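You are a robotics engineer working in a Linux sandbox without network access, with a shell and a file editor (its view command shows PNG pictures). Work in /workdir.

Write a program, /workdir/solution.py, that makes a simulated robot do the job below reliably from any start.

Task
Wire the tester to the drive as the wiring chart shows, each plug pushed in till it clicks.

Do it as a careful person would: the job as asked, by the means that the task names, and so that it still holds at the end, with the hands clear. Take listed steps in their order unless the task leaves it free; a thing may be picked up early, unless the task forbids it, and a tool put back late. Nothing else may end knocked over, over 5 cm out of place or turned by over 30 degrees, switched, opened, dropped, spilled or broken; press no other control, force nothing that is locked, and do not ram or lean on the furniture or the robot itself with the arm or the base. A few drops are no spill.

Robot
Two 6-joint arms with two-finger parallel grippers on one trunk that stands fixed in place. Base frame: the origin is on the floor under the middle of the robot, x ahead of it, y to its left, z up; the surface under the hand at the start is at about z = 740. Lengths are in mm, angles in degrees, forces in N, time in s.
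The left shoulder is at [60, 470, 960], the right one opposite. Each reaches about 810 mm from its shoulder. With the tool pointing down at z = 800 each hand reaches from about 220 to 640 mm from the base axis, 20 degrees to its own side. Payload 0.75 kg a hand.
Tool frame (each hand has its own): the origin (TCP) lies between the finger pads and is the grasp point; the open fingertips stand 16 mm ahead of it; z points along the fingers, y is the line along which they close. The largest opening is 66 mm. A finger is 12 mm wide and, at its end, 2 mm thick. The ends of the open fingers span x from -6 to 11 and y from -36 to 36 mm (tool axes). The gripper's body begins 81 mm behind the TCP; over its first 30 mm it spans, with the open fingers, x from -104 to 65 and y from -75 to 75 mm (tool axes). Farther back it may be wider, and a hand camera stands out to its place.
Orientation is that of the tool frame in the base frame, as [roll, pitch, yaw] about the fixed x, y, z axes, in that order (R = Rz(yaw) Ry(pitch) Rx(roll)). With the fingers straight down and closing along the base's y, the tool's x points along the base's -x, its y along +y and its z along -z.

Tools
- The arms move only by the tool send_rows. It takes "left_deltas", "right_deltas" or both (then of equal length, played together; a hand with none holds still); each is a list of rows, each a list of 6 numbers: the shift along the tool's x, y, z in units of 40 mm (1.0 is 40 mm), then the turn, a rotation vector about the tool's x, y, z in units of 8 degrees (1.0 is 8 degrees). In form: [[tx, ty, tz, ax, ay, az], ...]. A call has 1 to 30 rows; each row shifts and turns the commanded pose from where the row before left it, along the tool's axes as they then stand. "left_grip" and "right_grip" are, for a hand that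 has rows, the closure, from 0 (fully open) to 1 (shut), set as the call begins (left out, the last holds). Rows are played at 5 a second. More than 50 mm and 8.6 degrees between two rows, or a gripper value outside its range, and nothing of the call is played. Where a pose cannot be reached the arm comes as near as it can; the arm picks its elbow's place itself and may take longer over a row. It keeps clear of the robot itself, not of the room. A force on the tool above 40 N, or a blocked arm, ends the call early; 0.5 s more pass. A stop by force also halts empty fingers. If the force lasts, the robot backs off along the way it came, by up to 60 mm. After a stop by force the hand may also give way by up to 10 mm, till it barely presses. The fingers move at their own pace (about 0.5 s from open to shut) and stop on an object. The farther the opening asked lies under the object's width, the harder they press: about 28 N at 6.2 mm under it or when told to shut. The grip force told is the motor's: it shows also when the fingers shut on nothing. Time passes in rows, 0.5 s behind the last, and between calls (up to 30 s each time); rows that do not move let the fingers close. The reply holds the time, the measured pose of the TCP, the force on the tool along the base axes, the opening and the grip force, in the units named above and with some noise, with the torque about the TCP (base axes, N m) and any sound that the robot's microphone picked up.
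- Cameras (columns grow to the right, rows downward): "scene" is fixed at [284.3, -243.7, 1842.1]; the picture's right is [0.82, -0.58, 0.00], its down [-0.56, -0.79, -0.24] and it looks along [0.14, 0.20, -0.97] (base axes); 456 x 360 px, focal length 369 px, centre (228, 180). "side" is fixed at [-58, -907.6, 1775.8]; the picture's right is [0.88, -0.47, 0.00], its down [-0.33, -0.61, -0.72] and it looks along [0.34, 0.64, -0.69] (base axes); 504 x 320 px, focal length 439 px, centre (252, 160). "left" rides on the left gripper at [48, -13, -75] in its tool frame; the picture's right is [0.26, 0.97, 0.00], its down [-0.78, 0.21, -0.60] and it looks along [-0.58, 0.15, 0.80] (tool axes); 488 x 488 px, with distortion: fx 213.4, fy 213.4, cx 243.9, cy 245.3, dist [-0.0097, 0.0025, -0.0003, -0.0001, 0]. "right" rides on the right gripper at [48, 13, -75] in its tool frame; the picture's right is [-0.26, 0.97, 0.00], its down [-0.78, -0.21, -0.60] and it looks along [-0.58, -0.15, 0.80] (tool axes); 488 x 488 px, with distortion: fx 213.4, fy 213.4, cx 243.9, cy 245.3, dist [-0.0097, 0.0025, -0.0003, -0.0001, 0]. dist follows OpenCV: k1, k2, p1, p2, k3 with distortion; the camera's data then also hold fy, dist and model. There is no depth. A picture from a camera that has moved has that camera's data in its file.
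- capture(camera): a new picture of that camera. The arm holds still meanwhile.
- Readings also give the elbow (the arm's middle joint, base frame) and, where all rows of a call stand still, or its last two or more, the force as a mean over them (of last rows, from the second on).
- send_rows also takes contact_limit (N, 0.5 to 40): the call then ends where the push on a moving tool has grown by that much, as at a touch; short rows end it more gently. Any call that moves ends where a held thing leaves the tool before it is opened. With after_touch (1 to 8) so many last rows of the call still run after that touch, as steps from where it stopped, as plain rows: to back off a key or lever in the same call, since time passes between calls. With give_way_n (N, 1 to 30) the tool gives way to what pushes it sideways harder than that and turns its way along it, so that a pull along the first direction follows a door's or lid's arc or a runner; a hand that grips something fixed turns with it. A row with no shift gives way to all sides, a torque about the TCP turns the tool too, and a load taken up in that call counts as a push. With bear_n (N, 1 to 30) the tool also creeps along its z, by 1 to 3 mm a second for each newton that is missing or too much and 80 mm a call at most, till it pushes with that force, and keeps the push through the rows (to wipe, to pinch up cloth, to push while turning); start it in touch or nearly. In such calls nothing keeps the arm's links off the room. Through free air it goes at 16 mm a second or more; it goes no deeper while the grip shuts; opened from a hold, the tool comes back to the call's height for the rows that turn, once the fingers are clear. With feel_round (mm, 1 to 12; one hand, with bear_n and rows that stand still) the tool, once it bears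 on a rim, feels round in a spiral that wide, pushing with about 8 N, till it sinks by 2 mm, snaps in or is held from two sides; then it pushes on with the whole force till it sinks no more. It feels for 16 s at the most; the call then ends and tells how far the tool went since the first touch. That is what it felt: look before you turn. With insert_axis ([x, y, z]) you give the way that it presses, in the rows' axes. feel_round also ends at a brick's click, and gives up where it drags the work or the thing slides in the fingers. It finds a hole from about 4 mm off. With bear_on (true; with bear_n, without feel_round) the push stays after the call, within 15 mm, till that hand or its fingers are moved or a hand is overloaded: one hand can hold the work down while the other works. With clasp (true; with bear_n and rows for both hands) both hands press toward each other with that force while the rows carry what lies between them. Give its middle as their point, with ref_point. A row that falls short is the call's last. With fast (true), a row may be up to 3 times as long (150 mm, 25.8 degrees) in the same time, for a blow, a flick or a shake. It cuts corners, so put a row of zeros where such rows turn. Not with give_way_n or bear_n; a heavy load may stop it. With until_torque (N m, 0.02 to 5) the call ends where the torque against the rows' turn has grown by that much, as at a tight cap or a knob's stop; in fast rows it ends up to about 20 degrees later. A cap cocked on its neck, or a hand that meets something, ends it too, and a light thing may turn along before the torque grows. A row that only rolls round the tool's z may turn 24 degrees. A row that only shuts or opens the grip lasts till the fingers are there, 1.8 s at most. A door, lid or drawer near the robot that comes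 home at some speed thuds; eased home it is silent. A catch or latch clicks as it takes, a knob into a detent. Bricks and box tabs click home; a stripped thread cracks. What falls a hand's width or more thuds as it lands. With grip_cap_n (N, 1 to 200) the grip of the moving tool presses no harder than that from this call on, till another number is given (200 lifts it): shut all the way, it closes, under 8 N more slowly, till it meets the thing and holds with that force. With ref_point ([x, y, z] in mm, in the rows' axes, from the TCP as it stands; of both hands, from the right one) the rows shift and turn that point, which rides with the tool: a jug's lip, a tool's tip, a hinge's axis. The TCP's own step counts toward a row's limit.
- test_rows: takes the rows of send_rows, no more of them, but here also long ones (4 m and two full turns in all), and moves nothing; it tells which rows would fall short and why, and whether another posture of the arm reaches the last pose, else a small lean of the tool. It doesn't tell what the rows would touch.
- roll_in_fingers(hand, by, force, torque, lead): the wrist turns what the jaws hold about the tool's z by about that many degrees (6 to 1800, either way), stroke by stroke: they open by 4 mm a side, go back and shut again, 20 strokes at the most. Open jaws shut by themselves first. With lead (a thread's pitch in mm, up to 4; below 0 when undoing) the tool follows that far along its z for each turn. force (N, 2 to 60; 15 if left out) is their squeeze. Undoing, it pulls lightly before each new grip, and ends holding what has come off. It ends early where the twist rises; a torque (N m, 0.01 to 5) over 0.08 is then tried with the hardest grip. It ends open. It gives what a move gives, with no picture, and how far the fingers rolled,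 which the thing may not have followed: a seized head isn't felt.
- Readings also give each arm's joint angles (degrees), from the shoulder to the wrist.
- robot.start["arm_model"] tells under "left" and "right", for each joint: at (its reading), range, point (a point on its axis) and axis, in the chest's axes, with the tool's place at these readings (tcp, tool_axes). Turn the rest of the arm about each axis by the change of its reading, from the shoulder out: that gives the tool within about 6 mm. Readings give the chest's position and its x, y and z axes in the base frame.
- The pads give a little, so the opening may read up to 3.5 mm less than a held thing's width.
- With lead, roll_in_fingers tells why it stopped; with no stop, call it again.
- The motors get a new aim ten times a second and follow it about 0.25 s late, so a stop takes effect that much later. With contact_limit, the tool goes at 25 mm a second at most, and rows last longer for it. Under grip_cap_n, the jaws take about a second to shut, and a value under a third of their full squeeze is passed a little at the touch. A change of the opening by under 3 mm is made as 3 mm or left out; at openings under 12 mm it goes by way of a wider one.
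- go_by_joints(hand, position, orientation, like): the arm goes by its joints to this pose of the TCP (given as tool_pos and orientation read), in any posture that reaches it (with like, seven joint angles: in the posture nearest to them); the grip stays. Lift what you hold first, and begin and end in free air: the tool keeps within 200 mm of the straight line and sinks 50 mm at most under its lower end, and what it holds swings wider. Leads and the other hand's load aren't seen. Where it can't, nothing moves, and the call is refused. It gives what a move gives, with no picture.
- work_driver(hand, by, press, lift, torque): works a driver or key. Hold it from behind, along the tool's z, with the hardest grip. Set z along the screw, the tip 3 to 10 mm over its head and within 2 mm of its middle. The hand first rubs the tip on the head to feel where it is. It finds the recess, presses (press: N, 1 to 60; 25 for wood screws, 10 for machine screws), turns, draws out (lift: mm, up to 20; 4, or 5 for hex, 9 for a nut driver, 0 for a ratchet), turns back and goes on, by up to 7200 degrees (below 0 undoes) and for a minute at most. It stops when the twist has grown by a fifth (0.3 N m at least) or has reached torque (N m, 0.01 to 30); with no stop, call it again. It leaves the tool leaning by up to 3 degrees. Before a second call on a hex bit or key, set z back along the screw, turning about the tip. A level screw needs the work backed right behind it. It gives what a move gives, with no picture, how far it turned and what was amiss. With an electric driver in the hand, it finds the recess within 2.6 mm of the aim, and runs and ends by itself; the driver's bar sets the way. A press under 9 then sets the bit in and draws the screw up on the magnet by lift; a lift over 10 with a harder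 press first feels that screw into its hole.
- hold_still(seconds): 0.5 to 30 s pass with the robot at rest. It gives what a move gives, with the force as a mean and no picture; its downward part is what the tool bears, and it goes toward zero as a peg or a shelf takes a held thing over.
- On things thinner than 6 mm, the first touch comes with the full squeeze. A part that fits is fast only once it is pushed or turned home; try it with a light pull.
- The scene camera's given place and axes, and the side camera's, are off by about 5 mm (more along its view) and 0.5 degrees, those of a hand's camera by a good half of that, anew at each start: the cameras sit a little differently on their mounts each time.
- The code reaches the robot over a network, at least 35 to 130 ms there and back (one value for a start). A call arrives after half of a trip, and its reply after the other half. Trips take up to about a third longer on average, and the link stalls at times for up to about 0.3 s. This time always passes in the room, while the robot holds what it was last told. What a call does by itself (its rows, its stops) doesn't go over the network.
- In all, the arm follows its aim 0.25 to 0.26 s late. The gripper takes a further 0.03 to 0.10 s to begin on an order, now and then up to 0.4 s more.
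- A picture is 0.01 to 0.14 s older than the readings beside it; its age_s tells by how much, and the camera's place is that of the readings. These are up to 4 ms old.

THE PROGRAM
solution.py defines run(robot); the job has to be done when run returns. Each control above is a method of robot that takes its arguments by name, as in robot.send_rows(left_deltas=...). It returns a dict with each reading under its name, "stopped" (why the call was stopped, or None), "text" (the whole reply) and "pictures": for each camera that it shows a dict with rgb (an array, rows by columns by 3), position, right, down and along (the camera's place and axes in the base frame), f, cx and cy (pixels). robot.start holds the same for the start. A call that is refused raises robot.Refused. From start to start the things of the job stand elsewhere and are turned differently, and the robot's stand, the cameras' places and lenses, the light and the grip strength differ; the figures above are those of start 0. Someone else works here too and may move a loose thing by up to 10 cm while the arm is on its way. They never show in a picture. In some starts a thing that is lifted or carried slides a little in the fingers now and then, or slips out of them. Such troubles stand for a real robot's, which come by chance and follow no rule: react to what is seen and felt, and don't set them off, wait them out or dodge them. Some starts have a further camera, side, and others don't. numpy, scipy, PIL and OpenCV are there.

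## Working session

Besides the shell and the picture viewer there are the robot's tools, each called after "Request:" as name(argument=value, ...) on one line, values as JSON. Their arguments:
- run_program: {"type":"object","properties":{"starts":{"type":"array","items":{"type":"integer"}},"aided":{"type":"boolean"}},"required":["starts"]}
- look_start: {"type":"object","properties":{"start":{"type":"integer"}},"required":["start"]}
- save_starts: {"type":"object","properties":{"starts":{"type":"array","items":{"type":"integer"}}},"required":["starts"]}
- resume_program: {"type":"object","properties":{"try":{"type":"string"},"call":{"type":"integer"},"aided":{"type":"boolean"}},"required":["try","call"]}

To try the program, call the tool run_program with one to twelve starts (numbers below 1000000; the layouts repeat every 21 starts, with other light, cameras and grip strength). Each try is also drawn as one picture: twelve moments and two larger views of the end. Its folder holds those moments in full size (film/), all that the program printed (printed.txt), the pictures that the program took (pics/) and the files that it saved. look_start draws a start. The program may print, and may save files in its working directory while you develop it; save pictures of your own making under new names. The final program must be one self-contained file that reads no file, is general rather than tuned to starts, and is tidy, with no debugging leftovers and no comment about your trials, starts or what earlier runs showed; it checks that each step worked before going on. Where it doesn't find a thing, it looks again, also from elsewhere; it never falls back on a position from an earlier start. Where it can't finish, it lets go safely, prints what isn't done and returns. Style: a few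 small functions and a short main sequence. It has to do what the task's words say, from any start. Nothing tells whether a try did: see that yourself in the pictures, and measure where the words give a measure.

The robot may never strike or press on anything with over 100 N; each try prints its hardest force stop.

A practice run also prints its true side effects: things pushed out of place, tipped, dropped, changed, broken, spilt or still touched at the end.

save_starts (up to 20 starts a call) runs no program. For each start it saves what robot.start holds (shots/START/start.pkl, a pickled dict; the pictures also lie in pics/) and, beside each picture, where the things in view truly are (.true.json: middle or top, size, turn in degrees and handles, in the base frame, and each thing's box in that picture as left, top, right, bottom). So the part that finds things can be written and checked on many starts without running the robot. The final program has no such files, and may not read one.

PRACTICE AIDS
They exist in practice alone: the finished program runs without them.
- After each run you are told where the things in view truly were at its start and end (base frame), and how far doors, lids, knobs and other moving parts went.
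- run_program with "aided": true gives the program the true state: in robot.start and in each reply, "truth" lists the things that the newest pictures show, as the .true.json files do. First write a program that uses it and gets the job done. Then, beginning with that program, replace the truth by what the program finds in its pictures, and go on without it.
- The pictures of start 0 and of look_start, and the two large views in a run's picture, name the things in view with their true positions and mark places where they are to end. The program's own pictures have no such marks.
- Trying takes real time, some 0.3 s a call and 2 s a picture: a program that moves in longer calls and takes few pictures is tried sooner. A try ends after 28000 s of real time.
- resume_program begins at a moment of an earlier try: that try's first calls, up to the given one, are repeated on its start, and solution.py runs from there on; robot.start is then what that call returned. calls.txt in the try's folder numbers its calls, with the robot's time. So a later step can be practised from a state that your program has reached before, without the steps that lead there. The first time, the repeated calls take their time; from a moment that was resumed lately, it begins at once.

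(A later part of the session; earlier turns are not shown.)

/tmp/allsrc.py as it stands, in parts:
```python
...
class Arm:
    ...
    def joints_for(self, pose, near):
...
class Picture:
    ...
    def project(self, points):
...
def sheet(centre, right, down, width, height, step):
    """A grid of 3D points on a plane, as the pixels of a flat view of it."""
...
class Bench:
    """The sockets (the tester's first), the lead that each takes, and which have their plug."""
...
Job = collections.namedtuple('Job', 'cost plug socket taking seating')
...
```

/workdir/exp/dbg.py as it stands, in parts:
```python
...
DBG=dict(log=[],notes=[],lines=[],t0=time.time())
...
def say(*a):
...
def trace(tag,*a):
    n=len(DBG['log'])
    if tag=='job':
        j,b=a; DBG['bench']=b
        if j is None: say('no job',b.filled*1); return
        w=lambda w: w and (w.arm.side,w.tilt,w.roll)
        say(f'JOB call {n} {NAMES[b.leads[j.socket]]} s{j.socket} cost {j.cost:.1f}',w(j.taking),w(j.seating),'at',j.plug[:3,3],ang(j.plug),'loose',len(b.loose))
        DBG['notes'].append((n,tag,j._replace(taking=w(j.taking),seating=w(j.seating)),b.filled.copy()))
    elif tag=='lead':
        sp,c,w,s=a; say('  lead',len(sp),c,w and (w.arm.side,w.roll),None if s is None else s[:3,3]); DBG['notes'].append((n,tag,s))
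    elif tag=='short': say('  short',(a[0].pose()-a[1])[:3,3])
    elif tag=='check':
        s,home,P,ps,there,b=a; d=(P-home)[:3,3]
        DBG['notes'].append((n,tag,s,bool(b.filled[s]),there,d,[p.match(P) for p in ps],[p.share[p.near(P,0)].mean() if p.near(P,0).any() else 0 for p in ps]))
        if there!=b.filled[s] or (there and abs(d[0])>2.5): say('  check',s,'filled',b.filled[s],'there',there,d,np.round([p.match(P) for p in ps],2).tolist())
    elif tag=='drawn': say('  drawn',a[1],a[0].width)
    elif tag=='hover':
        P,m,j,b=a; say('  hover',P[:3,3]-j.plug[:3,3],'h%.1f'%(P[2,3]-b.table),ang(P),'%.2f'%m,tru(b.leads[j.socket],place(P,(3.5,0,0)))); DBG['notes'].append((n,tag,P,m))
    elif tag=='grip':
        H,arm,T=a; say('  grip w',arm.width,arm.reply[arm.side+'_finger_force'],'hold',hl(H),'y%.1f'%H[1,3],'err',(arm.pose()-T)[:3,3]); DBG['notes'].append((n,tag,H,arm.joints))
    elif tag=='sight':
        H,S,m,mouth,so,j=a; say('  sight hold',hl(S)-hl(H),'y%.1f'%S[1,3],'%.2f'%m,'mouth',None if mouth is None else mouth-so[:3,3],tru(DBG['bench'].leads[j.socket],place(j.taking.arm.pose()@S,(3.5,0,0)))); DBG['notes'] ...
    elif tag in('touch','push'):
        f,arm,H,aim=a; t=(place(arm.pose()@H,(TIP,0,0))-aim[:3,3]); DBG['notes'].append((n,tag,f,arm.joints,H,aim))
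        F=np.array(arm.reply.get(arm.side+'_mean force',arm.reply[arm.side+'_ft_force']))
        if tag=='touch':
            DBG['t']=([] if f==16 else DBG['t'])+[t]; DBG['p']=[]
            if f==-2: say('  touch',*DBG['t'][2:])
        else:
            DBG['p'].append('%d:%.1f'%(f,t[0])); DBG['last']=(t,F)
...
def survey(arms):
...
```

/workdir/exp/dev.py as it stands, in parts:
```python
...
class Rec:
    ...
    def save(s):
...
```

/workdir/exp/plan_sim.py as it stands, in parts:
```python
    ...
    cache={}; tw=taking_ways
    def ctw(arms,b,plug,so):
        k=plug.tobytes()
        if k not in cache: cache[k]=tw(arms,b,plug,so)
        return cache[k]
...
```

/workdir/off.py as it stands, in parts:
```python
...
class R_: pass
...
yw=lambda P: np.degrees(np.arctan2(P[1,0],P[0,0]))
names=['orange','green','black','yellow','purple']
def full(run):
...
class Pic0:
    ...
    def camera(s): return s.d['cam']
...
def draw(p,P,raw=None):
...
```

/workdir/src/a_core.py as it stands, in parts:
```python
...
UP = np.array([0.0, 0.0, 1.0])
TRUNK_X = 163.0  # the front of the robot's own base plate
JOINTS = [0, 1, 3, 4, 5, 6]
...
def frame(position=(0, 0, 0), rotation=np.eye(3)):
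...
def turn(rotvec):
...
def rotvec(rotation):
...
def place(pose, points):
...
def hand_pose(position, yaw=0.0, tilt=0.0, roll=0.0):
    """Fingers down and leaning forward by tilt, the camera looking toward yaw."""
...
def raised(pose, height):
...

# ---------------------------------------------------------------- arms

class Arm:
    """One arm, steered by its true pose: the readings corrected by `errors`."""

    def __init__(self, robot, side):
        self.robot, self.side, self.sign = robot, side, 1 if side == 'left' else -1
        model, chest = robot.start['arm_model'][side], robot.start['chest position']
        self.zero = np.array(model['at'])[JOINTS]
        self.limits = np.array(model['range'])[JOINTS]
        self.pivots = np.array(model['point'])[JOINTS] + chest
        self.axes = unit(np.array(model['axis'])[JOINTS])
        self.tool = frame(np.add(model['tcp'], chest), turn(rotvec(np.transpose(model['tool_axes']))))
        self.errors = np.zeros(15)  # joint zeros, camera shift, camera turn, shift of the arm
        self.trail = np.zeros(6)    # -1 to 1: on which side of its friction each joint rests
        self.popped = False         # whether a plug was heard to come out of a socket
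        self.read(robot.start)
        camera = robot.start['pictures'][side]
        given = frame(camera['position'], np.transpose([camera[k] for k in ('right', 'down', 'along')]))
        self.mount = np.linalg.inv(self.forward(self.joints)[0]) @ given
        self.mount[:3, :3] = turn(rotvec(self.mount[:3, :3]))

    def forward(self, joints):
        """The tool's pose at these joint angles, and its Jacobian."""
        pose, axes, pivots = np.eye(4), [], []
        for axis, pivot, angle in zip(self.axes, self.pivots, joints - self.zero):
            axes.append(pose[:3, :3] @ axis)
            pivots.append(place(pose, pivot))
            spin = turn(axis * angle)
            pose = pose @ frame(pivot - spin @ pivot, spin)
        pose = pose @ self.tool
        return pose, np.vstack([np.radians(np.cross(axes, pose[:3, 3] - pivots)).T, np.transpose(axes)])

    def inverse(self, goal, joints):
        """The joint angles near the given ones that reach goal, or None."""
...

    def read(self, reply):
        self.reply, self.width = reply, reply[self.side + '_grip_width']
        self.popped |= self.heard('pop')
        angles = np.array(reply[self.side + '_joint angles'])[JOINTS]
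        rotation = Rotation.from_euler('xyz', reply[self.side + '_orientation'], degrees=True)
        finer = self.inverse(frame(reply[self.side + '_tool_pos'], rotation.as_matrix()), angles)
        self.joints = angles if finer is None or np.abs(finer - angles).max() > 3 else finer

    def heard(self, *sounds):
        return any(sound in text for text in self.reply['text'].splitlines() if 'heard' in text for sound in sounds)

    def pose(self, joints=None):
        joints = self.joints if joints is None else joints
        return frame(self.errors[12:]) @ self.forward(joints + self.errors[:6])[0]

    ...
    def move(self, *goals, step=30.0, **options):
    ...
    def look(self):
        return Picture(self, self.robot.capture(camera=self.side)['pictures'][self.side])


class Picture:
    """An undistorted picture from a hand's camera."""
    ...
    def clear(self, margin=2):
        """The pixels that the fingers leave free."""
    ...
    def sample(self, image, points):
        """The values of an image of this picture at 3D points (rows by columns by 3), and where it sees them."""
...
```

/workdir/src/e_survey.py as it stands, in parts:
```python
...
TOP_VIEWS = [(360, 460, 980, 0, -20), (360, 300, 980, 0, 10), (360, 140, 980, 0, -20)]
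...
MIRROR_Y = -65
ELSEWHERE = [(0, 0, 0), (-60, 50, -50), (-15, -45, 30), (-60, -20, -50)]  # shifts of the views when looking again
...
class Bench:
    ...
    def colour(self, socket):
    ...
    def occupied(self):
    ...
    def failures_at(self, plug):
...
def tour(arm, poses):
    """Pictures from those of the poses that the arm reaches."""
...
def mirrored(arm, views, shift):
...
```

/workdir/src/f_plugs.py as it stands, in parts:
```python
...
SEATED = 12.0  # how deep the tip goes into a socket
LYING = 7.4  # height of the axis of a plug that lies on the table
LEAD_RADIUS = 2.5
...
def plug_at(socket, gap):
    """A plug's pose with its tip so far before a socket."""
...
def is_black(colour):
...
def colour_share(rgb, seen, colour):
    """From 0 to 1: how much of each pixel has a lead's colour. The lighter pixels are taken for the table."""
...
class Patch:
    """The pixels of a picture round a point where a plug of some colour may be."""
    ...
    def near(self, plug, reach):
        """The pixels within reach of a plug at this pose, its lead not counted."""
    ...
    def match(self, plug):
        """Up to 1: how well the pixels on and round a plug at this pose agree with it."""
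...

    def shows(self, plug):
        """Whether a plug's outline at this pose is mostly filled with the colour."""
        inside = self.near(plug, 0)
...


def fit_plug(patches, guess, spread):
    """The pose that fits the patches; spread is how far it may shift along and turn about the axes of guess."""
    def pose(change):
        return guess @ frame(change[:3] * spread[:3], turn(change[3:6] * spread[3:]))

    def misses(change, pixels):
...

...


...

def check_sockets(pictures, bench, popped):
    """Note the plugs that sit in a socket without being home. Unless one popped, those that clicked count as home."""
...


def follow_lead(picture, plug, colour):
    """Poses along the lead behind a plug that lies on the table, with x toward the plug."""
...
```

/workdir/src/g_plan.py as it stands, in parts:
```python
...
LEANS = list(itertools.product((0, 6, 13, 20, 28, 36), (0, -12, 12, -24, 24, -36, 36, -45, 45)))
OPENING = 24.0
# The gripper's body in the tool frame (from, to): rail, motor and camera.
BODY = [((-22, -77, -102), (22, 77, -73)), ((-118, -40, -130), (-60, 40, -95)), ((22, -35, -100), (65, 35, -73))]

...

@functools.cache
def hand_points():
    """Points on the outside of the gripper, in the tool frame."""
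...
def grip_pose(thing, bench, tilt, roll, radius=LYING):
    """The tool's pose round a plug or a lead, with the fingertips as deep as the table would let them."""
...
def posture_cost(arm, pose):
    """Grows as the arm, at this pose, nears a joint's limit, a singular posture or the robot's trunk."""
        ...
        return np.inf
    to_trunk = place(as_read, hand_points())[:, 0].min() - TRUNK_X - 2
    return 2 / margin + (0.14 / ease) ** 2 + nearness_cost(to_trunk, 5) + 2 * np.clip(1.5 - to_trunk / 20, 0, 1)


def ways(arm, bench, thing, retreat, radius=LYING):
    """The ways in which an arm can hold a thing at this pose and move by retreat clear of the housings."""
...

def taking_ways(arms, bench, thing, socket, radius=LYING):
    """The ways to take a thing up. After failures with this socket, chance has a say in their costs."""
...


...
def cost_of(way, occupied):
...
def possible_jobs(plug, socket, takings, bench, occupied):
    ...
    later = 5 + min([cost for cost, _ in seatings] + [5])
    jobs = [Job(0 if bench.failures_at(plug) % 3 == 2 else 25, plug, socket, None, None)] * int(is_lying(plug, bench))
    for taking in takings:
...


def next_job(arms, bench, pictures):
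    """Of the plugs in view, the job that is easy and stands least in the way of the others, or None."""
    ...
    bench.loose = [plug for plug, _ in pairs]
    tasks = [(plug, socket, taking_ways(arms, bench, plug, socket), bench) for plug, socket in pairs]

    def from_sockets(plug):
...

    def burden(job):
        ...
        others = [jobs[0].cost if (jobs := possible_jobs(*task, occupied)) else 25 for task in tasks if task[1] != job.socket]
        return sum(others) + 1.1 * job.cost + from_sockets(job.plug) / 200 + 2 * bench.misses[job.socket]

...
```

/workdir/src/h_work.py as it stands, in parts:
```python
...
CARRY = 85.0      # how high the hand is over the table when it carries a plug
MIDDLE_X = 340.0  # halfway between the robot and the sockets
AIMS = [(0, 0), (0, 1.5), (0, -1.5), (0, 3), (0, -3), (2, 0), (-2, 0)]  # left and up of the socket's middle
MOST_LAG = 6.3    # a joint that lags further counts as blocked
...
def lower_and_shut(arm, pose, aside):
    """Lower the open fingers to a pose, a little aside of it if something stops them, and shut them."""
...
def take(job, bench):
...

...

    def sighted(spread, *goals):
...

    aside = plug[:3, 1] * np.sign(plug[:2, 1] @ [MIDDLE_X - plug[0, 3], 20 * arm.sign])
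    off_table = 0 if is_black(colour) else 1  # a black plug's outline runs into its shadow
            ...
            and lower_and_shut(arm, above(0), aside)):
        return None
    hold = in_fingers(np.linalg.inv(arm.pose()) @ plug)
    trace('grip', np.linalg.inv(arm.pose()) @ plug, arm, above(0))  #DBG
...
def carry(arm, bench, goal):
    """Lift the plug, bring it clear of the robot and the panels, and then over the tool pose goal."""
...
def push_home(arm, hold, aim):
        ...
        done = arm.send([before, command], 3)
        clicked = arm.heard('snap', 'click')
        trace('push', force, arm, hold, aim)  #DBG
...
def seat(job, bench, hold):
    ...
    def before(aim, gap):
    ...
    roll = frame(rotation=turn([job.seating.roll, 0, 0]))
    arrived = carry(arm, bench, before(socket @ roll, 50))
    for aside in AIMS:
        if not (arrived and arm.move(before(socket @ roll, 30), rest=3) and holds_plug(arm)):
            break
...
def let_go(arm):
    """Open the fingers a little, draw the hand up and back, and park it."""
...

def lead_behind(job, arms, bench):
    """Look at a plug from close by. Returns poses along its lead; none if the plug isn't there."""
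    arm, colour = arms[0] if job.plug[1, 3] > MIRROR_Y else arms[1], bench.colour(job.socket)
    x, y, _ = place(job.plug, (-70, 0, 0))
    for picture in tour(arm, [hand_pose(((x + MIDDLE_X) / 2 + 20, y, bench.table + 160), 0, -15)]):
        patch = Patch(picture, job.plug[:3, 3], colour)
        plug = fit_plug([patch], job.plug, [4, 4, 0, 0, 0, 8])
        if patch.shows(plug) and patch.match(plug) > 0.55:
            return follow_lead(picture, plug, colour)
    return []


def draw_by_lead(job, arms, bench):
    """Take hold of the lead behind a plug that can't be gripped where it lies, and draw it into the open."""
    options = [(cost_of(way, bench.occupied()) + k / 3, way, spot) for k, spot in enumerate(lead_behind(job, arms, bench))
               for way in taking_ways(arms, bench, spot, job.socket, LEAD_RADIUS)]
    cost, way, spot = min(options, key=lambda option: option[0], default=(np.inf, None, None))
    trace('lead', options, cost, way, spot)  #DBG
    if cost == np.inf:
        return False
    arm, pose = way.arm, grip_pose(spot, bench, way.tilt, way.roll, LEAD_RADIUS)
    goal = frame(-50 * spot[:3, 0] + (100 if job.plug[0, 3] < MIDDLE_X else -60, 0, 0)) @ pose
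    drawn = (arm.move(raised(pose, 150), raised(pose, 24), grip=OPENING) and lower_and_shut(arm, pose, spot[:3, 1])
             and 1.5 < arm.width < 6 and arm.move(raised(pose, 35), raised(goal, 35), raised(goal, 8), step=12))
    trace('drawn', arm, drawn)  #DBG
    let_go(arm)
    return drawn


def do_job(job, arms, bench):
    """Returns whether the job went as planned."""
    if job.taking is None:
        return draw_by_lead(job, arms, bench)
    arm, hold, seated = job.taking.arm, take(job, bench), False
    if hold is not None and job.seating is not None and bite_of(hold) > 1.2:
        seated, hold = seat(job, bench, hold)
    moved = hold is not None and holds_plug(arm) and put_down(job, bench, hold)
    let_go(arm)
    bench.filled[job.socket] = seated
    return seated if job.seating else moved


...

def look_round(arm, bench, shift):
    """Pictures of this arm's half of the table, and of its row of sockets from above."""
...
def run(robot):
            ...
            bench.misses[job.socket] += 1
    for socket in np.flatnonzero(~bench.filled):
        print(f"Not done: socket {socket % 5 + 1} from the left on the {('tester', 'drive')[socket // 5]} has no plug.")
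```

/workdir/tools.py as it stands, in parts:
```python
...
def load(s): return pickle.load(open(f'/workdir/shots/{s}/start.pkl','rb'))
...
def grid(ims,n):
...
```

```bash
cd /workdir && cat > /tmp/ed.py <<'EOF'
import re
def sub(f,a,b):
    s=open(f).read(); assert s.count(a)==1,(f,a,s.count(a)); open(f,'w').write(s.replace(a,b))
def cut(f,a,b,new):
    s=open(f).read(); i=s.index(a); k=s.index(b,i) if b else len(s); open(f,'w').write(s[:i]+new+s[k:])
EOF
cat > /tmp/a.py <<'EOF'
exec(open('/tmp/ed.py').read())
A,E,F,P,H='src/a_core.py','src/e_survey.py','src/f_plugs.py','src/g_plan.py','src/h_work.py'
sub(A,"""# ---------------------------------------------------------------- arms

class Arm:""","""# ---------------------------------------------------------------- arms

def camera_pose(picture):
    axes = np.transpose([picture[axis] for axis in ('right', 'down', 'along')])
    return frame(picture['position'], turn(rotvec(axes)))


def heard(reply, sound):
    return any(sound in text for text in reply['text'].splitlines() if 'heard' in text)


class Arm:""")
cut(A,"        camera = robot.start['pictures'][side]\n","\n    def forward","        self.mount = np.linalg.inv(self.forward(self.joints)[0]) @ camera_pose(robot.start['pictures'][side])\n")
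cut(A,"    def read(self, reply):","    def pose(self","""    def read(self, reply):
        self.reply, self.width = reply, reply[self.side + '_grip_width']
        self.popped |= heard(reply, 'pop')
        self.joints = np.array(reply[self.side + '_joint angles'])[JOINTS]
        rotation = Rotation.from_euler('xyz', reply[self.side + '_orientation'], degrees=True)
        self.refine(frame(reply[self.side + '_tool_pos'], rotation.as_matrix()))

    def refine(self, tool):
        \"\"\"Bring the joint angles in line with a reading of the tool's pose, which is finer.\"\"\"
        finer = self.inverse(tool, self.joints)
        if finer is not None and np.abs(finer - self.joints).max() < 3:
            self.joints = finer

""")
sub(A,"""        return Picture(self, self.robot.capture(camera=self.side)['pictures'][self.side])
""","""        reply = self.robot.capture(camera=self.side)
        self.popped |= heard(reply, 'pop')
        self.refine(camera_pose(reply['pictures'][self.side]) @ np.linalg.inv(self.mount))
        return Picture(self, reply['pictures'][self.side])
""")
sub(H,"clicked = arm.heard('snap', 'click')","clicked = heard(arm.reply, 'snap') or heard(arm.reply, 'click')")
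# socket check
cut(F,"    def shows(self, plug):","\n\ndef fit_plug",'''    def shows(self, plug, least=0.62):
        """Whether at least that share of a plug's outline at this pose is filled with the colour."""
        inside = self.near(plug, 0)
        return self.share[inside].sum() > least * max(inside.sum(), 30)
''')
cut(F,"def check_sockets","def follow_lead",'''def check_sockets(arm, bench, popped):
    """Look down on an arm's row of sockets, and note the plugs that are gone or aren't home."""
    row = range(5) if arm.sign > 0 else range(5, 10)
    above = place(bench.sockets[row[2 - arm.sign]], (0, 30 * arm.sign, 105))
    for picture, socket in itertools.product(tour(arm, [hand_pose(above, -15 * arm.sign, 8, -28 * arm.sign)]), row):
        home = plug_at(bench.sockets[socket], -SEATED)
        patch = Patch(picture, home[:3, 3], bench.colour(socket))
        plug = fit_plug([patch], home @ frame((-3, 0, 0)), [5, 0.7, 0.7, 0, 2, 2])
        deeper, *aside = place(np.linalg.inv(home), plug[:3, 3])
        there = patch.shows(plug, 0.45) and np.hypot(*aside) < 8
        trace('check', socket, home, plug, [patch], there, bench)  #DBG
        if not patch.shows(plug, 0.25) or (popped and not (there and deeper > -3)):
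            bench.filled[socket] = False
        bench.stuck[socket] = plug
        if bench.filled[socket] or not there:
            del bench.stuck[socket]


''')
cut(H,"def look_round","    for socket in np.flatnonzero(~bench.filled)",'''def look_round(arms, bench, shift):
    """Pictures of the table. Where something went amiss, or all seems done, the sockets are checked first."""
    popped = any(arm.popped for arm in arms)
    if popped or bench.failures or bench.filled.all():
        for arm in arms:
            arm.popped = False
            check_sockets(arm, bench, popped)
    views = [] if bench.filled.all() else TOP_VIEWS
    return [picture for arm in arms for picture in tour(arm, mirrored(arm, views, shift))]


def run(robot):
    arms = [Arm(robot, 'left'), Arm(robot, 'right')]
    bench = survey(arms)
    if bench is None:
        print("Not done: the sockets or the wiring chart couldn't be made out, so no plug is in.")
        return
    for shift in ELSEWHERE * 9:
        pictures = look_round(arms, bench, shift)
        if bench.filled.all():
            break
        job = next_job(arms, bench, pictures)
        trace('job', job, bench)  #DBG
        if job is not None and not do_job(job, arms, bench):
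            bench.failures.append(job.plug)
            bench.misses[job.socket] += 1
''')
sub(H,"    bench.filled[job.socket] = seated\n","    bench.filled[job.socket] = seated\n    bench.stuck.pop(job.socket, None)\n")
# planner
sub(P,"place(as_read, hand_points())[:, 0].min() - TRUNK_X - 2","place(as_read, hand_points())[:, 0].min() - TRUNK_X - 9")
cut(P,"def taking_ways","@functools.cache\ndef seating_ways",'''def side_of(plug):
    """The level direction across a plug that points into the open."""
    return plug[:3, 1] * np.sign(plug[:2, 1] @ [MIDDLE_X - plug[0, 3], 20 * np.sign(plug[1, 3] - MIRROR_Y)])


def approach(plug):
    """From where, relative to its grip, the hand comes down to look at a plug from the side."""
    return [frame(65 * side_of(plug) + height * UP) for height in (150, 70)]


def taking_ways(arms, bench, thing, socket, visits, radius=LYING):
    """The ways to take a thing up and to shift the hand as in visits. After failures, chance has a say in their costs."""
    found = []
    for way in (way for arm in arms for way in ways(arm, bench, thing, np.outer(range(0, 70, 12), UP), radius)):
        pose = grip_pose(thing, bench, way.tilt, way.roll, radius)
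        reach = sum(posture_cost(way.arm, visit @ pose) for visit in visits)
        luck = bench.dice.uniform(0, min(2 * bench.misses[socket], 6))
        found.append(way._replace(cost=way.cost + (way.roll / 15) ** 2 + 0.3 * reach + luck))
    return [way for way in found if way.cost < np.inf]


''')
sub(P,"taking_ways(arms, bench, plug, socket), bench)","taking_ways(arms, bench, plug, socket, approach(plug)), bench)")
sub(P,"OPENING = 24.0\n","OPENING = 24.0\nMIDDLE_X = 340.0  # halfway between the robot and the sockets\n")
sub(H,"MIDDLE_X = 340.0  # halfway between the robot and the sockets\n","")
sub(P,"bench.failures_at(plug) % 3 == 2","bench.failures_at(plug) % 4 == 3")
sub(P,"from_sockets(job.plug) / 200","from_sockets(job.plug) / 60")
cut(H,"    aside = plug[:3, 1] * np.sign","        return None\n    hold = in_fingers",'''    off_table = 0.3 if is_black(colour) else 1  # a black plug's outline runs into its shadow
    if not (sighted([5, 5, 0, 0, 0, 8], *[shift @ above(0) for shift in approach(plug)])
            and sighted([3, 3, off_table, 0, 2 * off_table ** 2, 5], above(66), above(24))
            and lower_and_shut(arm, above(0), side_of(plug))):
''')
sub(H,"arm.move(before(socket @ roll, 30), rest=3)","arm.move(before(socket @ roll, 30) @ past_finger, rest=3)")
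sub(H,"    arrived = carry(","    past_finger = frame((0, -7 * arm.sign, 0))  # from there the camera sees the socket between the fingers\n    arrived = carry(")
# tow
cut(H,"def lead_behind","def do_job",'''def lead_behind(job, arms, bench):
    """Look at a plug from close by. Returns the poses along its lead that no other lead lies beside."""
    arm, lead = arms[0] if job.plug[1, 3] > MIRROR_Y else arms[1], bench.leads[job.socket]
    x, y, _ = place(job.plug, (-70, 0, 0))
    for picture in tour(arm, [hand_pose(((x + MIDDLE_X) / 2 + 20, y, bench.table + 160), 0, -15)]):
        shares = [colour_share(picture.rgb, picture.clear() > 0, colour) for colour in bench.colours]
        patch = Patch(picture, job.plug[:3, 3], bench.colours[lead])
        plug = fit_plug([patch], job.plug, [4, 4, 0, 0, 0, 8])
        spots = follow_lead(picture, plug, shares.pop(lead))
        trace('follow', plug, patch, spots)  #DBG
        if patch.shows(plug) and len(spots) > 10:
            return [spot for spot in spots if is_bare(picture, spot, np.max(shares, 0))]
    return []


def draw_by_lead(job, arms, bench):
    """Take hold of the lead behind a plug that can't be gripped where it lies, and draw it into the open."""
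    def pull(spot):
        return frame(-50 * spot[:3, 0] + (100 if job.plug[0, 3] < MIDDLE_X else -60, 0, 35))

    options = [(cost_of(way, bench.occupied()) + np.linalg.norm((spot - job.plug)[:3, 3]) / 30, way, spot)
               for spot in lead_behind(job, arms, bench)
               for way in taking_ways(arms, bench, spot, job.socket, [frame(150 * UP), pull(spot)], LEAD_RADIUS)]
    cost, way, spot = min(options, key=lambda option: option[0], default=(np.inf, None, None))
    trace('lead', options, cost, way, spot)  #DBG
    if cost == np.inf:
        return False
    arm, pose = way.arm, grip_pose(spot, bench, way.tilt, way.roll, LEAD_RADIUS)
    goal = pull(spot) @ pose
    drawn = (arm.move(raised(pose, 150), raised(pose, 24), grip=OPENING) and lower_and_shut(arm, pose, spot[:3, 1])
             and 1.5 < arm.width < 6 and arm.move(raised(pose, 35), goal, raised(goal, -27), step=12))
    trace('drawn', arm, drawn)  #DBG
    let_go(arm)
    return drawn


''')
cut(F,"def follow_lead","    ridge =",'''def follow_lead(picture, plug, share):
    """Poses along the lead behind a plug that lies on the table, with x toward the plug; share is that of its colour."""
''')
open(F,'a').write('''

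def is_bare(picture, spot, share):
    """Whether the table is free of a colour where the fingers would come down round a spot."""
    values, seen = picture.sample(share, sheet(spot[:3, 3], spot[:3, 0], spot[:3, 1], 20, 32, 1))
    return seen.all() and (values > 0.6).mean() < 0.02
''')
sub('exp/dbg.py',"    elif tag=='short':","    elif tag=='follow': say('  follow',a[0][:3,3],'%.2f'%a[1].match(a[0]),a[1].shows(a[0]),len(a[2]))\n    elif tag=='short':")
sub('exp/plan_sim.py',"def ctw(arms,b,plug,so):","def ctw(arms,b,plug,so,v):")
sub('exp/plan_sim.py',"tw(arms,b,plug,so)\n","tw(arms,b,plug,so,v)\n")
EOF
python3 /tmp/a.py && ./build && export OMP_NUM_THREADS=1 && (./py exp/plan_sim.py 0 1 2 3 4 > /tmp/p1.txt 2>&1 & ./py exp/plan_sim.py 5 6 7 8 9 10 > /tmp/p2.txt 2>&1; wait; cat /tmp/p1.txt /tmp/p2.txt)
```

```text
1213 solution.py
0 5s l1:3(6,-12,0) r9:1(13,0,0) l3:2(20,0,0) r8:1(13,0,0) l0:1(13,0,0) l4:1(20,0,-12) r6:1(13,0,0) r7:1(13,0,0) r5:4(13,-24,0) l2:4(13,24,0)
1 6s r8:5(13,24,0) r9:1(13,0,0) r7:1(13,0,0) r6:1(13,0,0) l4:4(28,0,-36) r3:2(20,0,0) l0:4(13,-24,0) l1:2(13,0,-12) r5:3(13,-24,0) l2:13(0,36,RELAY) r2:2(13,12,0)
2 5s r6:4(13,24,0) l4:2(13,0,0) l1:4(13,-24,0) r9:1(13,0,0) r8:2(13,12,0) l3:1(13,0,0) l0:1(13,0,0) r7:1(13,0,0) r5:1(20,0,0) l2:1(20,0,0)
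3 6s r8:3(13,12,0) r9:7(0,12,RELAY) l3:8(0,12,RELAY) l1:1(13,0,0) l0:1(13,0,0) r9:1(13,0,0) r7:1(13,0,0) l3:2(20,0,-12) l4:2(20,0,-12) r6:1(13,0,0) l2:1(20,0,0) r5:3(13,-24,0)
4 6s r8:5(13,24,0) r9:1(13,0,0) l1:2(13,0,-12) l0:1(13,0,-12) r7:1(13,0,0) r6:1(13,0,0) l4:4(28,0,-36) l3:3(20,0,-24) l2:2(20,0,-12) r5:13(0,-36,RELAY) r5:1(13,-12,0)
5 5s r8:4(13,24,0) r9:1(13,0,0) l1:4(13,-24,-12) l0:1(13,0,0) l4:3(28,0,-24) r7:1(13,0,0) r6:1(13,0,0) r5:1(13,0,0) l3:2(20,0,-24) l2:2(20,0,-12)
6 6s r9:3(13,12,0) l1:1(13,0,0) r8:1(13,0,0) r4:1(20,0,0) l3:1(20,0,-12) r7:1(13,0,0) r6:1(13,0,0) l0:1(13,0,0) r5:14(0,-36,RELAY) r5:1(13,0,0) l2:13(0,36,RELAY) l2:2(13,0,-12)
7 5s r9:1(13,0,0) r8:3(13,12,0) l1:2(20,-12,0) r7:1(13,0,0) l3:1(20,0,-12) r6:1(13,0,0) l0:1(13,0,0) l4:2(28,0,-12) r5:1(13,0,0) l2:2(20,12,0)
8 7s l1:4(13,-12,-12) r9:1(13,0,0) r8:1(13,0,0) l0:1(13,0,-12) r7:1(13,0,0) l3:2(20,0,-24) r4:4(36,-12,0) r6:1(13,-12,0) r5:6(13,-24,0) l2:15(0,36,RELAY) r2:2(13,0,12)
9 5s l4:2(13,-12,0) l1:1(13,0,0) r6:1(13,0,0) l3:1(13,0,0) l0:1(13,0,0) r5:2(13,-12,0) r9:9(20,24,RELAY) r8:4(13,24,0) r7:1(13,0,0) r9:1(13,-12,0) l2:13(0,36,RELAY) l2:1(13,0,0)
10 5s r8:4(13,24,0) l3:1(20,0,0) r9:1(13,0,0) r6:1(13,0,0) l1:1(13,0,0) l0:1(13,0,0) r7:1(13,0,0) r5:3(13,-12,0) l2:2(13,12,0) l4:14(0,36,RELAY) r4:2(13,12,12)
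```

```bash
cd /workdir && export OMP_NUM_THREADS=1 && grep -c "  lead " runs/02[12]_*/trace.txt | grep -v ":0" && rm -f v/a.png && cat > /tmp/a.py <<'EOF'
from off import *
import subprocess
ims=[]
for run in [l.split('/')[1] for l in subprocess.getoutput('grep -l "  lead " runs/022_*/trace.txt').split()]:
    arms,pics,D,b=full(run)
    N=D['notes']
    for i,n in enumerate(N):
        if n[1]=='lead':
            job=[m for m in N[:i] if m[1]=='job'][-1]; J=Job(*job[2]); ps=[p for p in pics if job[0]<=p.call<n[0]]
            if not ps: print(run,n[0],'no pic'); continue
            p=ps[-1]; lead=b.leads[J.socket]
            shares=[colour_share(p.rgb,p.clear()>0,c) for c in b.colours]
            patch=Patch(p,J.plug[:3,3],b.colours[lead]); plug=fit_plug([patch],J.plug,[4,4,0,0,0,8])
            spots=follow_lead(p,plug,shares.pop(lead)); bare=[is_bare(p,s,np.max(shares,0)) for s in spots]
            ins=patch.near(plug,0)
            print(run[4:],n[0],names[lead],plug[:2,3].round(),'m%.2f fill %.2f'%(patch.match(plug),patch.share[ins].mean() if ins.any() else 0),len(spots),''.join('.x'[not x] for x in bare))
            if len(spots)>5 and sum(r==run for r,_ in ims)<2:
                im=p.rgb.copy()
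                for s,ok in zip(spots,bare): cv2.circle(im,tuple(p.project(s[:3,3]).astype(int).tolist()),2,(0,255,0) if ok else (255,0,0),-1)
                ims.append((run,im))
save(grid([i for _,i in ims][:6],3),'v/a.png') if False else cv2.imwrite('v/a.png',grid([i for _,i in ims][:6],3)[...,::-1])
EOF
./py /tmp/a.py | cut -c1-120 | head -50
```

```text
runs/021_start16/trace.txt:2
runs/021_start19/trace.txt:8
runs/022_start20/trace.txt:2
runs/022_start29/trace.txt:1
runs/022_start37/trace.txt:7
runs/022_start40/trace.txt:10
start20 546 purple [303. 153.] m0.99 fill 0.95 24 .......xxxxxxx........xx
start20 706 purple [374. 120.] m0.98 fill 0.95 24 xxxxxxxxxxxxxxxxxxxxxxxx
start29 565 purple [330. 164.] m0.99 fill 0.94 24 ................xxxxxxxx
start37 561 black [ 180. -248.] m0.40 fill 0.83 24 ...........xxxxxxx....xx
start37 624 black [ 625. -407.] m0.00 fill 0.00 0 
start37 645 black [ 178. -250.] m0.34 fill 0.82 24 ............xxxxxx.....x
start37 688 black [ 183. -248.] m0.68 fill 0.86 24 ...........xxxxxxx....xx
start37 719 black [ 623. -407.] m0.00 fill 0.00 0 
start37 740 black [ 182. -248.] m0.56 fill 0.87 24 ...........xxxxxxx.....x
start37 771 black [ 183. -247.] m0.62 fill 0.87 24 ...........xxxxxx......x
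start40 568 black [472.  69.] m0.56 fill 0.50 20 .xxx.xxx..........xx
022_start40 629 no pic
start40 652 black [ 184. -278.] m0.51 fill 0.77 24 ..................xxxxxx
start40 777 black [483.  68.] m0.61 fill 0.61 20 ..xxx..xx..........x
start40 840 black [ 183. -281.] m0.49 fill 0.57 0 
start40 863 black [465.  69.] m0.45 fill 0.40 19 xxx..xx..........xx
start40 1054 black [ 184. -279.] m0.41 fill 0.42 21 ................xxxxx
start40 1115 black [473.  69.] m0.58 fill 0.50 20 .xxx..xx..........xx
start40 1178 black [ 183. -281.] m0.44 fill 0.56 23 .................xxxxxx
start40 1201 black [ 633. -417.] m0.00 fill 0.00 0 
```

View /workdir/v/a.png

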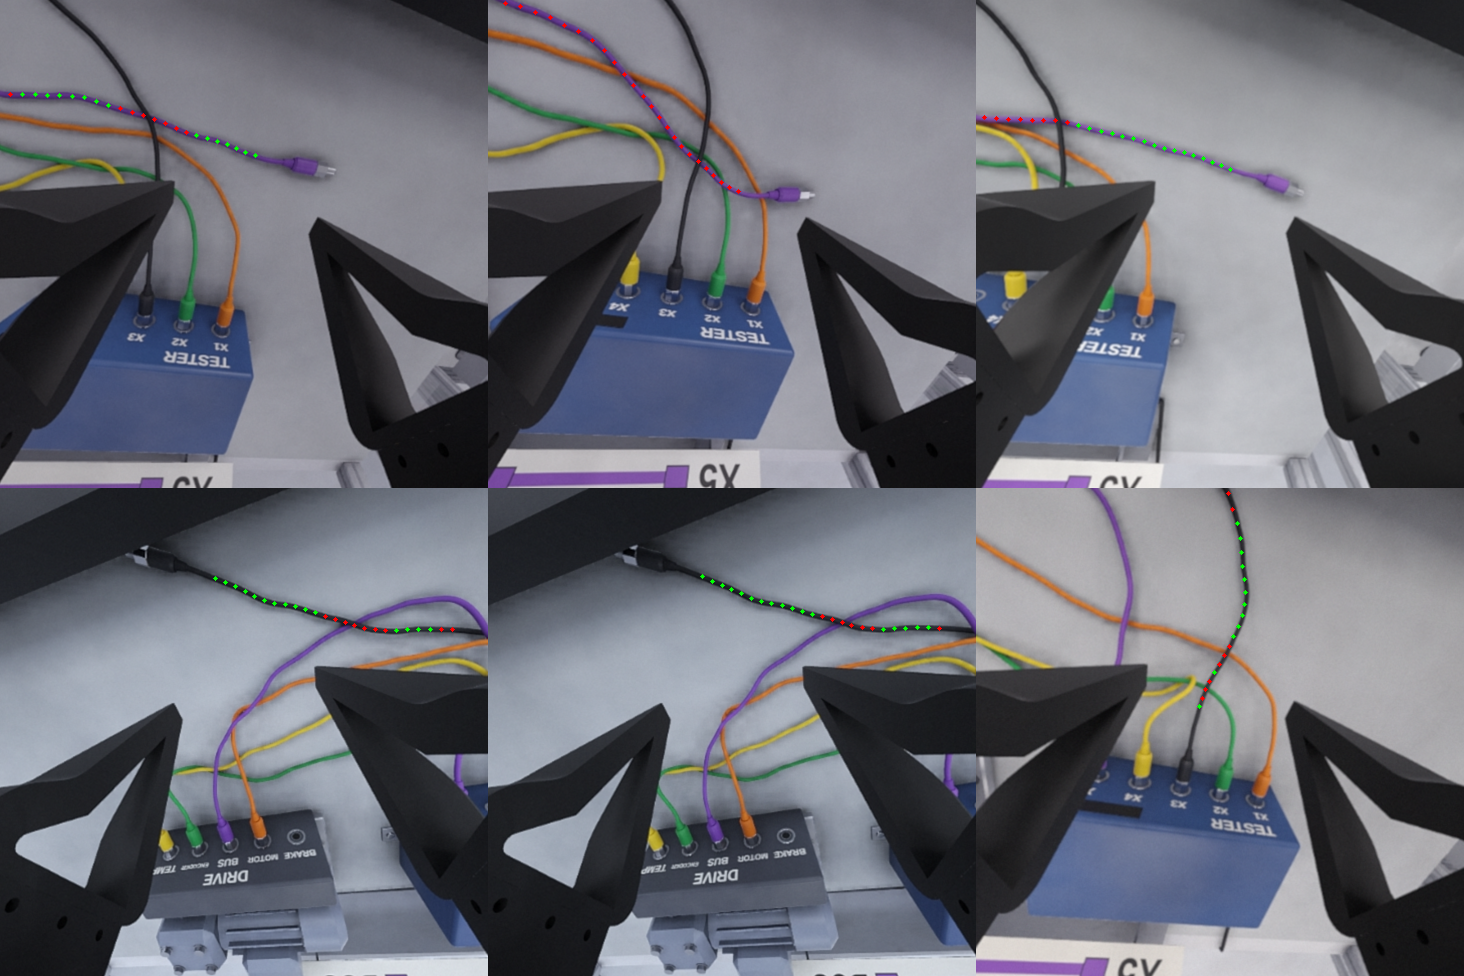

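```bash
cd /workdir && export OMP_NUM_THREADS=1 && rm -f v/a.png && cat > /tmp/a.py <<'EOF'
from off import *
ims=[]
for run,calls in (('022_start40',(652,840,1054,1178)),('022_start37',(561,))):
    arms,pics,D,b=full(run)
    N=D['notes']
    for i,n in enumerate(N):
        if n[1]=='lead' and n[0] in calls:
            job=[m for m in N[:i] if m[1]=='job'][-1]; J=Job(*job[2]); ps=[p for p in pics if job[0]<=p.call<n[0]]
            p=ps[-1]; lead=b.leads[J.socket]
            patch=Patch(p,J.plug[:3,3],b.colours[lead]); plug=fit_plug([patch],J.plug,[4,4,0,0,0,8])
            print(J.plug[:3,3],yw(J.plug),plug[:3,3],yw(plug),p.camera()[:3,3])
            c=p.project(J.plug[:3,3]).astype(int); crop=np.pad(p.rgb,((60,60),(60,60),(0,0)))[c[1]:c[1]+120,c[0]:c[0]+120]
            ims.append(np.vstack([cv2.resize(np.uint8(255*(crop/255)**0.6),(330,330),interpolation=cv2.INTER_CUBIC),draw(patch,plug)]))
cv2.imwrite('v/a.png',grid(ims,5)[...,::-1])
EOF
./py /tmp/a.py | cut -c1-120 | head -50
```

```text
[ 186.46 -278.98  751.38] -96.93925721192817 [ 184.   -278.47  751.38] -94.87252577409063 [ 263.86 -198.13  989.92]
[ 176.   -282.62  751.38] -64.43413025151857 [ 182.7  -280.77  751.38] -51.93665413252963 [ 238.09 -209.31  989.14]
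[ 174.44 -277.57  751.38] -33.99525609614338 [ 184.37 -279.26  751.38] -42.335561135587405 [ 223.62 -226.31  989.38]
[ 173.98 -282.53  751.38] -69.58246027579568 [ 183.33 -280.76  751.38] -62.730805010139655 [ 238.72 -205.84  989.84]
[ 182.54 -248.38  748.06] -120.1781011931734 [ 180.09 -248.49  748.06] -127.73370923708974 [ 275.92 -175.98  980.09]
```

View /workdir/v/a.png

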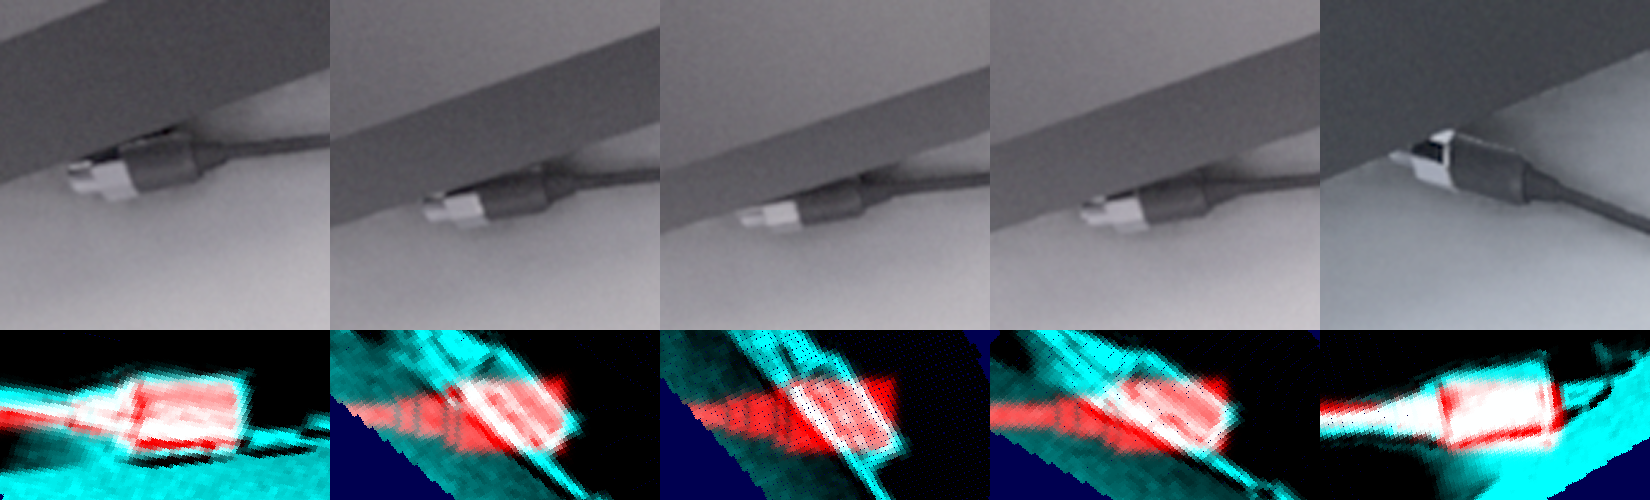

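```bash
cd /workdir && export OMP_NUM_THREADS=1 && rm -f v/a.png && cat > /tmp/a.py <<'EOF'
from off import *
ims=[]
def front(p,z):
    eye=p.camera()[:3,3]
    pts=sheet([170,eye[1],z],np.array([0,1,0]),np.array([1,0,0]),300,50,1)
    flat,seen=p.sample(p.grey,pts)
    cols=seen.all(0)
    if cols.sum()<60: return None
    prof=np.median(np.log(flat[:,cols]+10),axis=1)
    g=np.gradient(prof); k=g.argmax()
    return pts[k,0,0],g[k]
for run in ('022_start40','022_start37','022_start20','022_start12','022_start29','021_start19','021_start16'):
    arms,pics,D,b=full(run)
    ps=[p for p in pics if p.call>D['cal']['calls']]
    o={}
    for p in ps:
        f=front(p,b.table+LYING)
        if f: o.setdefault((p.arm.side[0],int(p.camera()[1,3]//150),p.camera()[2,3]>950),[]).append(f)
    print(run[4:],*['%s%d%s:%.0f-%.0f(%.2f)'%(k[0],k[1],'H' if k[2] else 'L',*np.percentile(np.array(v)[:,0],[0,100]),np.array(v)[:,1].min()) for k,v in sorted(o.items()) if k[2]])
    if len(ims)<4:
      for p in (ps[1],ps[6]):
        pts=sheet([220,-50,b.table+LYING],np.array([0,1,0]),np.array([1,0,0]),1400,200,1); f,s=p.sample(p.rgb,pts); ims.append(np.uint8(f*s[...,None]))
cv2.imwrite('v/a.png',np.vstack(ims)[...,::-1])
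EOF
./py /tmp/a.py | cut -c1-260 | head -50
```

```text
start40 l0H:171-175(0.18) l2H:172-176(0.19) r-4H:170-174(0.20) r-2H:172-179(0.17) r-1H:175-176(0.20)
start37 l0H:159-163(0.26) l2H:156-161(0.24) r-4H:169-172(0.21) r-2H:167-170(0.19) r-1H:169-170(0.19)
start20 l0H:165-170(0.22) l2H:164-168(0.21) r-4H:167-171(0.19) r-2H:166-169(0.19) r-1H:169-169(0.21)
start12 l0H:170-175(0.55) l2H:168-171(0.59) r-4H:173-176(0.68) r-2H:172-175(0.59) r-1H:175-175(0.64)
start29 l0H:179-182(0.22) l2H:177-182(0.18) r-4H:177-182(0.22) r-2H:180-184(0.21) r-1H:184-185(0.21)
start19 l0H:171-175(0.27) l2H:172-177(0.27) r-4H:168-173(0.23) r-2H:170-195(0.22) r-1H:173-194(0.23)
start16 l0H:159-164(0.21) l2H:158-163(0.21) r-4H:169-173(0.18) r-2H:166-170(0.18) r-1H:168-168(0.20)
```

View /workdir/v/a.png

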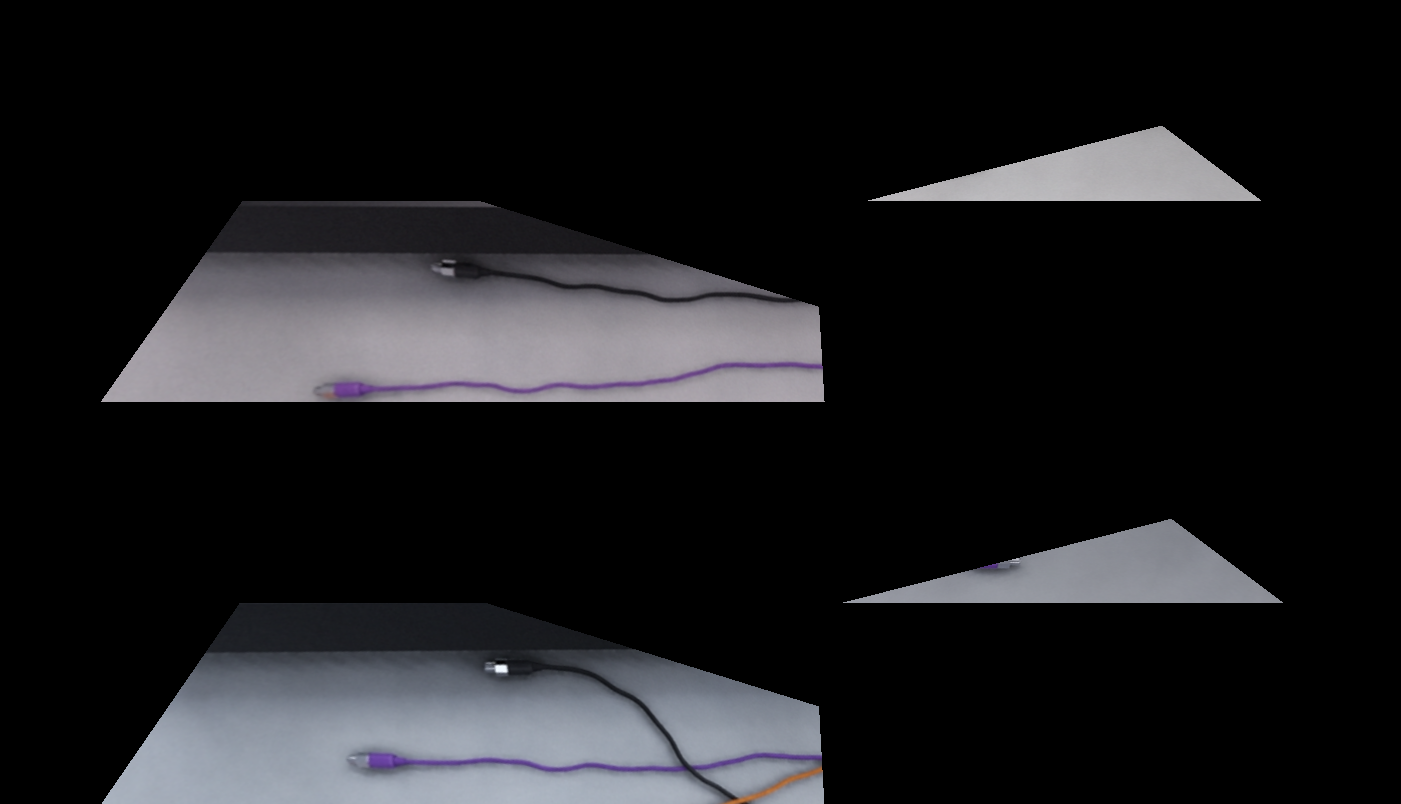

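```bash
cd /workdir && export OMP_NUM_THREADS=1 && cat > /tmp/a.py <<'EOF'
from off import *
import re,os
for d in sorted(glob.glob('runs/02[12]_*')):
    run=os.path.basename(d)
    if not os.path.exists(d+'/log.pkl'): continue
    T=open(d+'/trace.txt').read()
    if not re.search(r'at \[ ?(1\d\d|20\d|21\d)\.',T): continue
    D=pickle.load(open(d+'/log.pkl','rb')); r=R_(); r.start=D['start']; arms=[Arm(r,s) for s in ('left','right')]; C=D['cal']
    for a,e,m in zip(arms,C['err'],C['mount']): a.errors,a.mount=e,m
    b=Bench.__new__(Bench); b.__dict__.update(C['bench'])
    o=[]
    for n in D['notes']:
        if n[1]=='job' and n[2][1][0,3]<215 and n[2][3]:
            J=Job(*n[2]); side,t,ro=J.taking[:3]; arm=arms[side=='right']
            hv=[m for m in D['notes'] if m[1]=='hover' and n[0]<=m[0]<n[0]+8]
            P=hv[-1][2] if hv else J.plug
            pose=grip_pose(P,b,t,ro); yaw=np.degrees(np.arctan2(-pose[0,1],pose[1,1]))
            j=arm.joints_for(pose,arm.zero+[0,0,0,0,-30,arm.sign*yaw]); mx=place(arm.forward(j)[0],hand_points())[:,0].min()
            blk=T.split('JOB call %d '%n[0])[1].split('JOB')[0]
            sh=re.findall(r'short \[(.*?)\]',blk); g=re.search(r'grip w (\S+)',blk)
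            o.append('x%.0f y%.0f (%d,%d) min%.0f %s %s'%(P[0,3],yw(P),t,ro,mx,'S'+sh[0].split()[-1] if sh else '',g.group(1) if g else '-'))
    print(run[2:],' | '.join(o[:4]))
EOF
./py /tmp/a.py | cut -c1-200
```

```text
1_start6 x214 y88 (13,24) min174  13.3 | x201 y-99 (0,-35) min183  13.7
1_start9 x212 y92 (13,24) min174  13.3
2_start20 x192 y-95 (0,-36) min178 S53.2 12.0 | x191 y-96 (0,-36) min177 S60. 13.5
2_start29 
2_start30 x210 y96 (13,24) min175  13.4
2_start31 x214 y114 (13,24) min186  13.4
2_start32 x204 y94 (13,24) min170  13.3
2_start37 
2_start39 x194 y-123 (20,-24) min170  13.4 | x201 y81 (0,36) min184  12.6
2_start40 x184 y-96 (0,-36) min167 S66.5 - | x186 y-91 (0,-36) min169 S65.7 - | x185 y-94 (0,-36) min168 S66.8 - | x185 y-95 (0,-36) min168 S67.4 -
```

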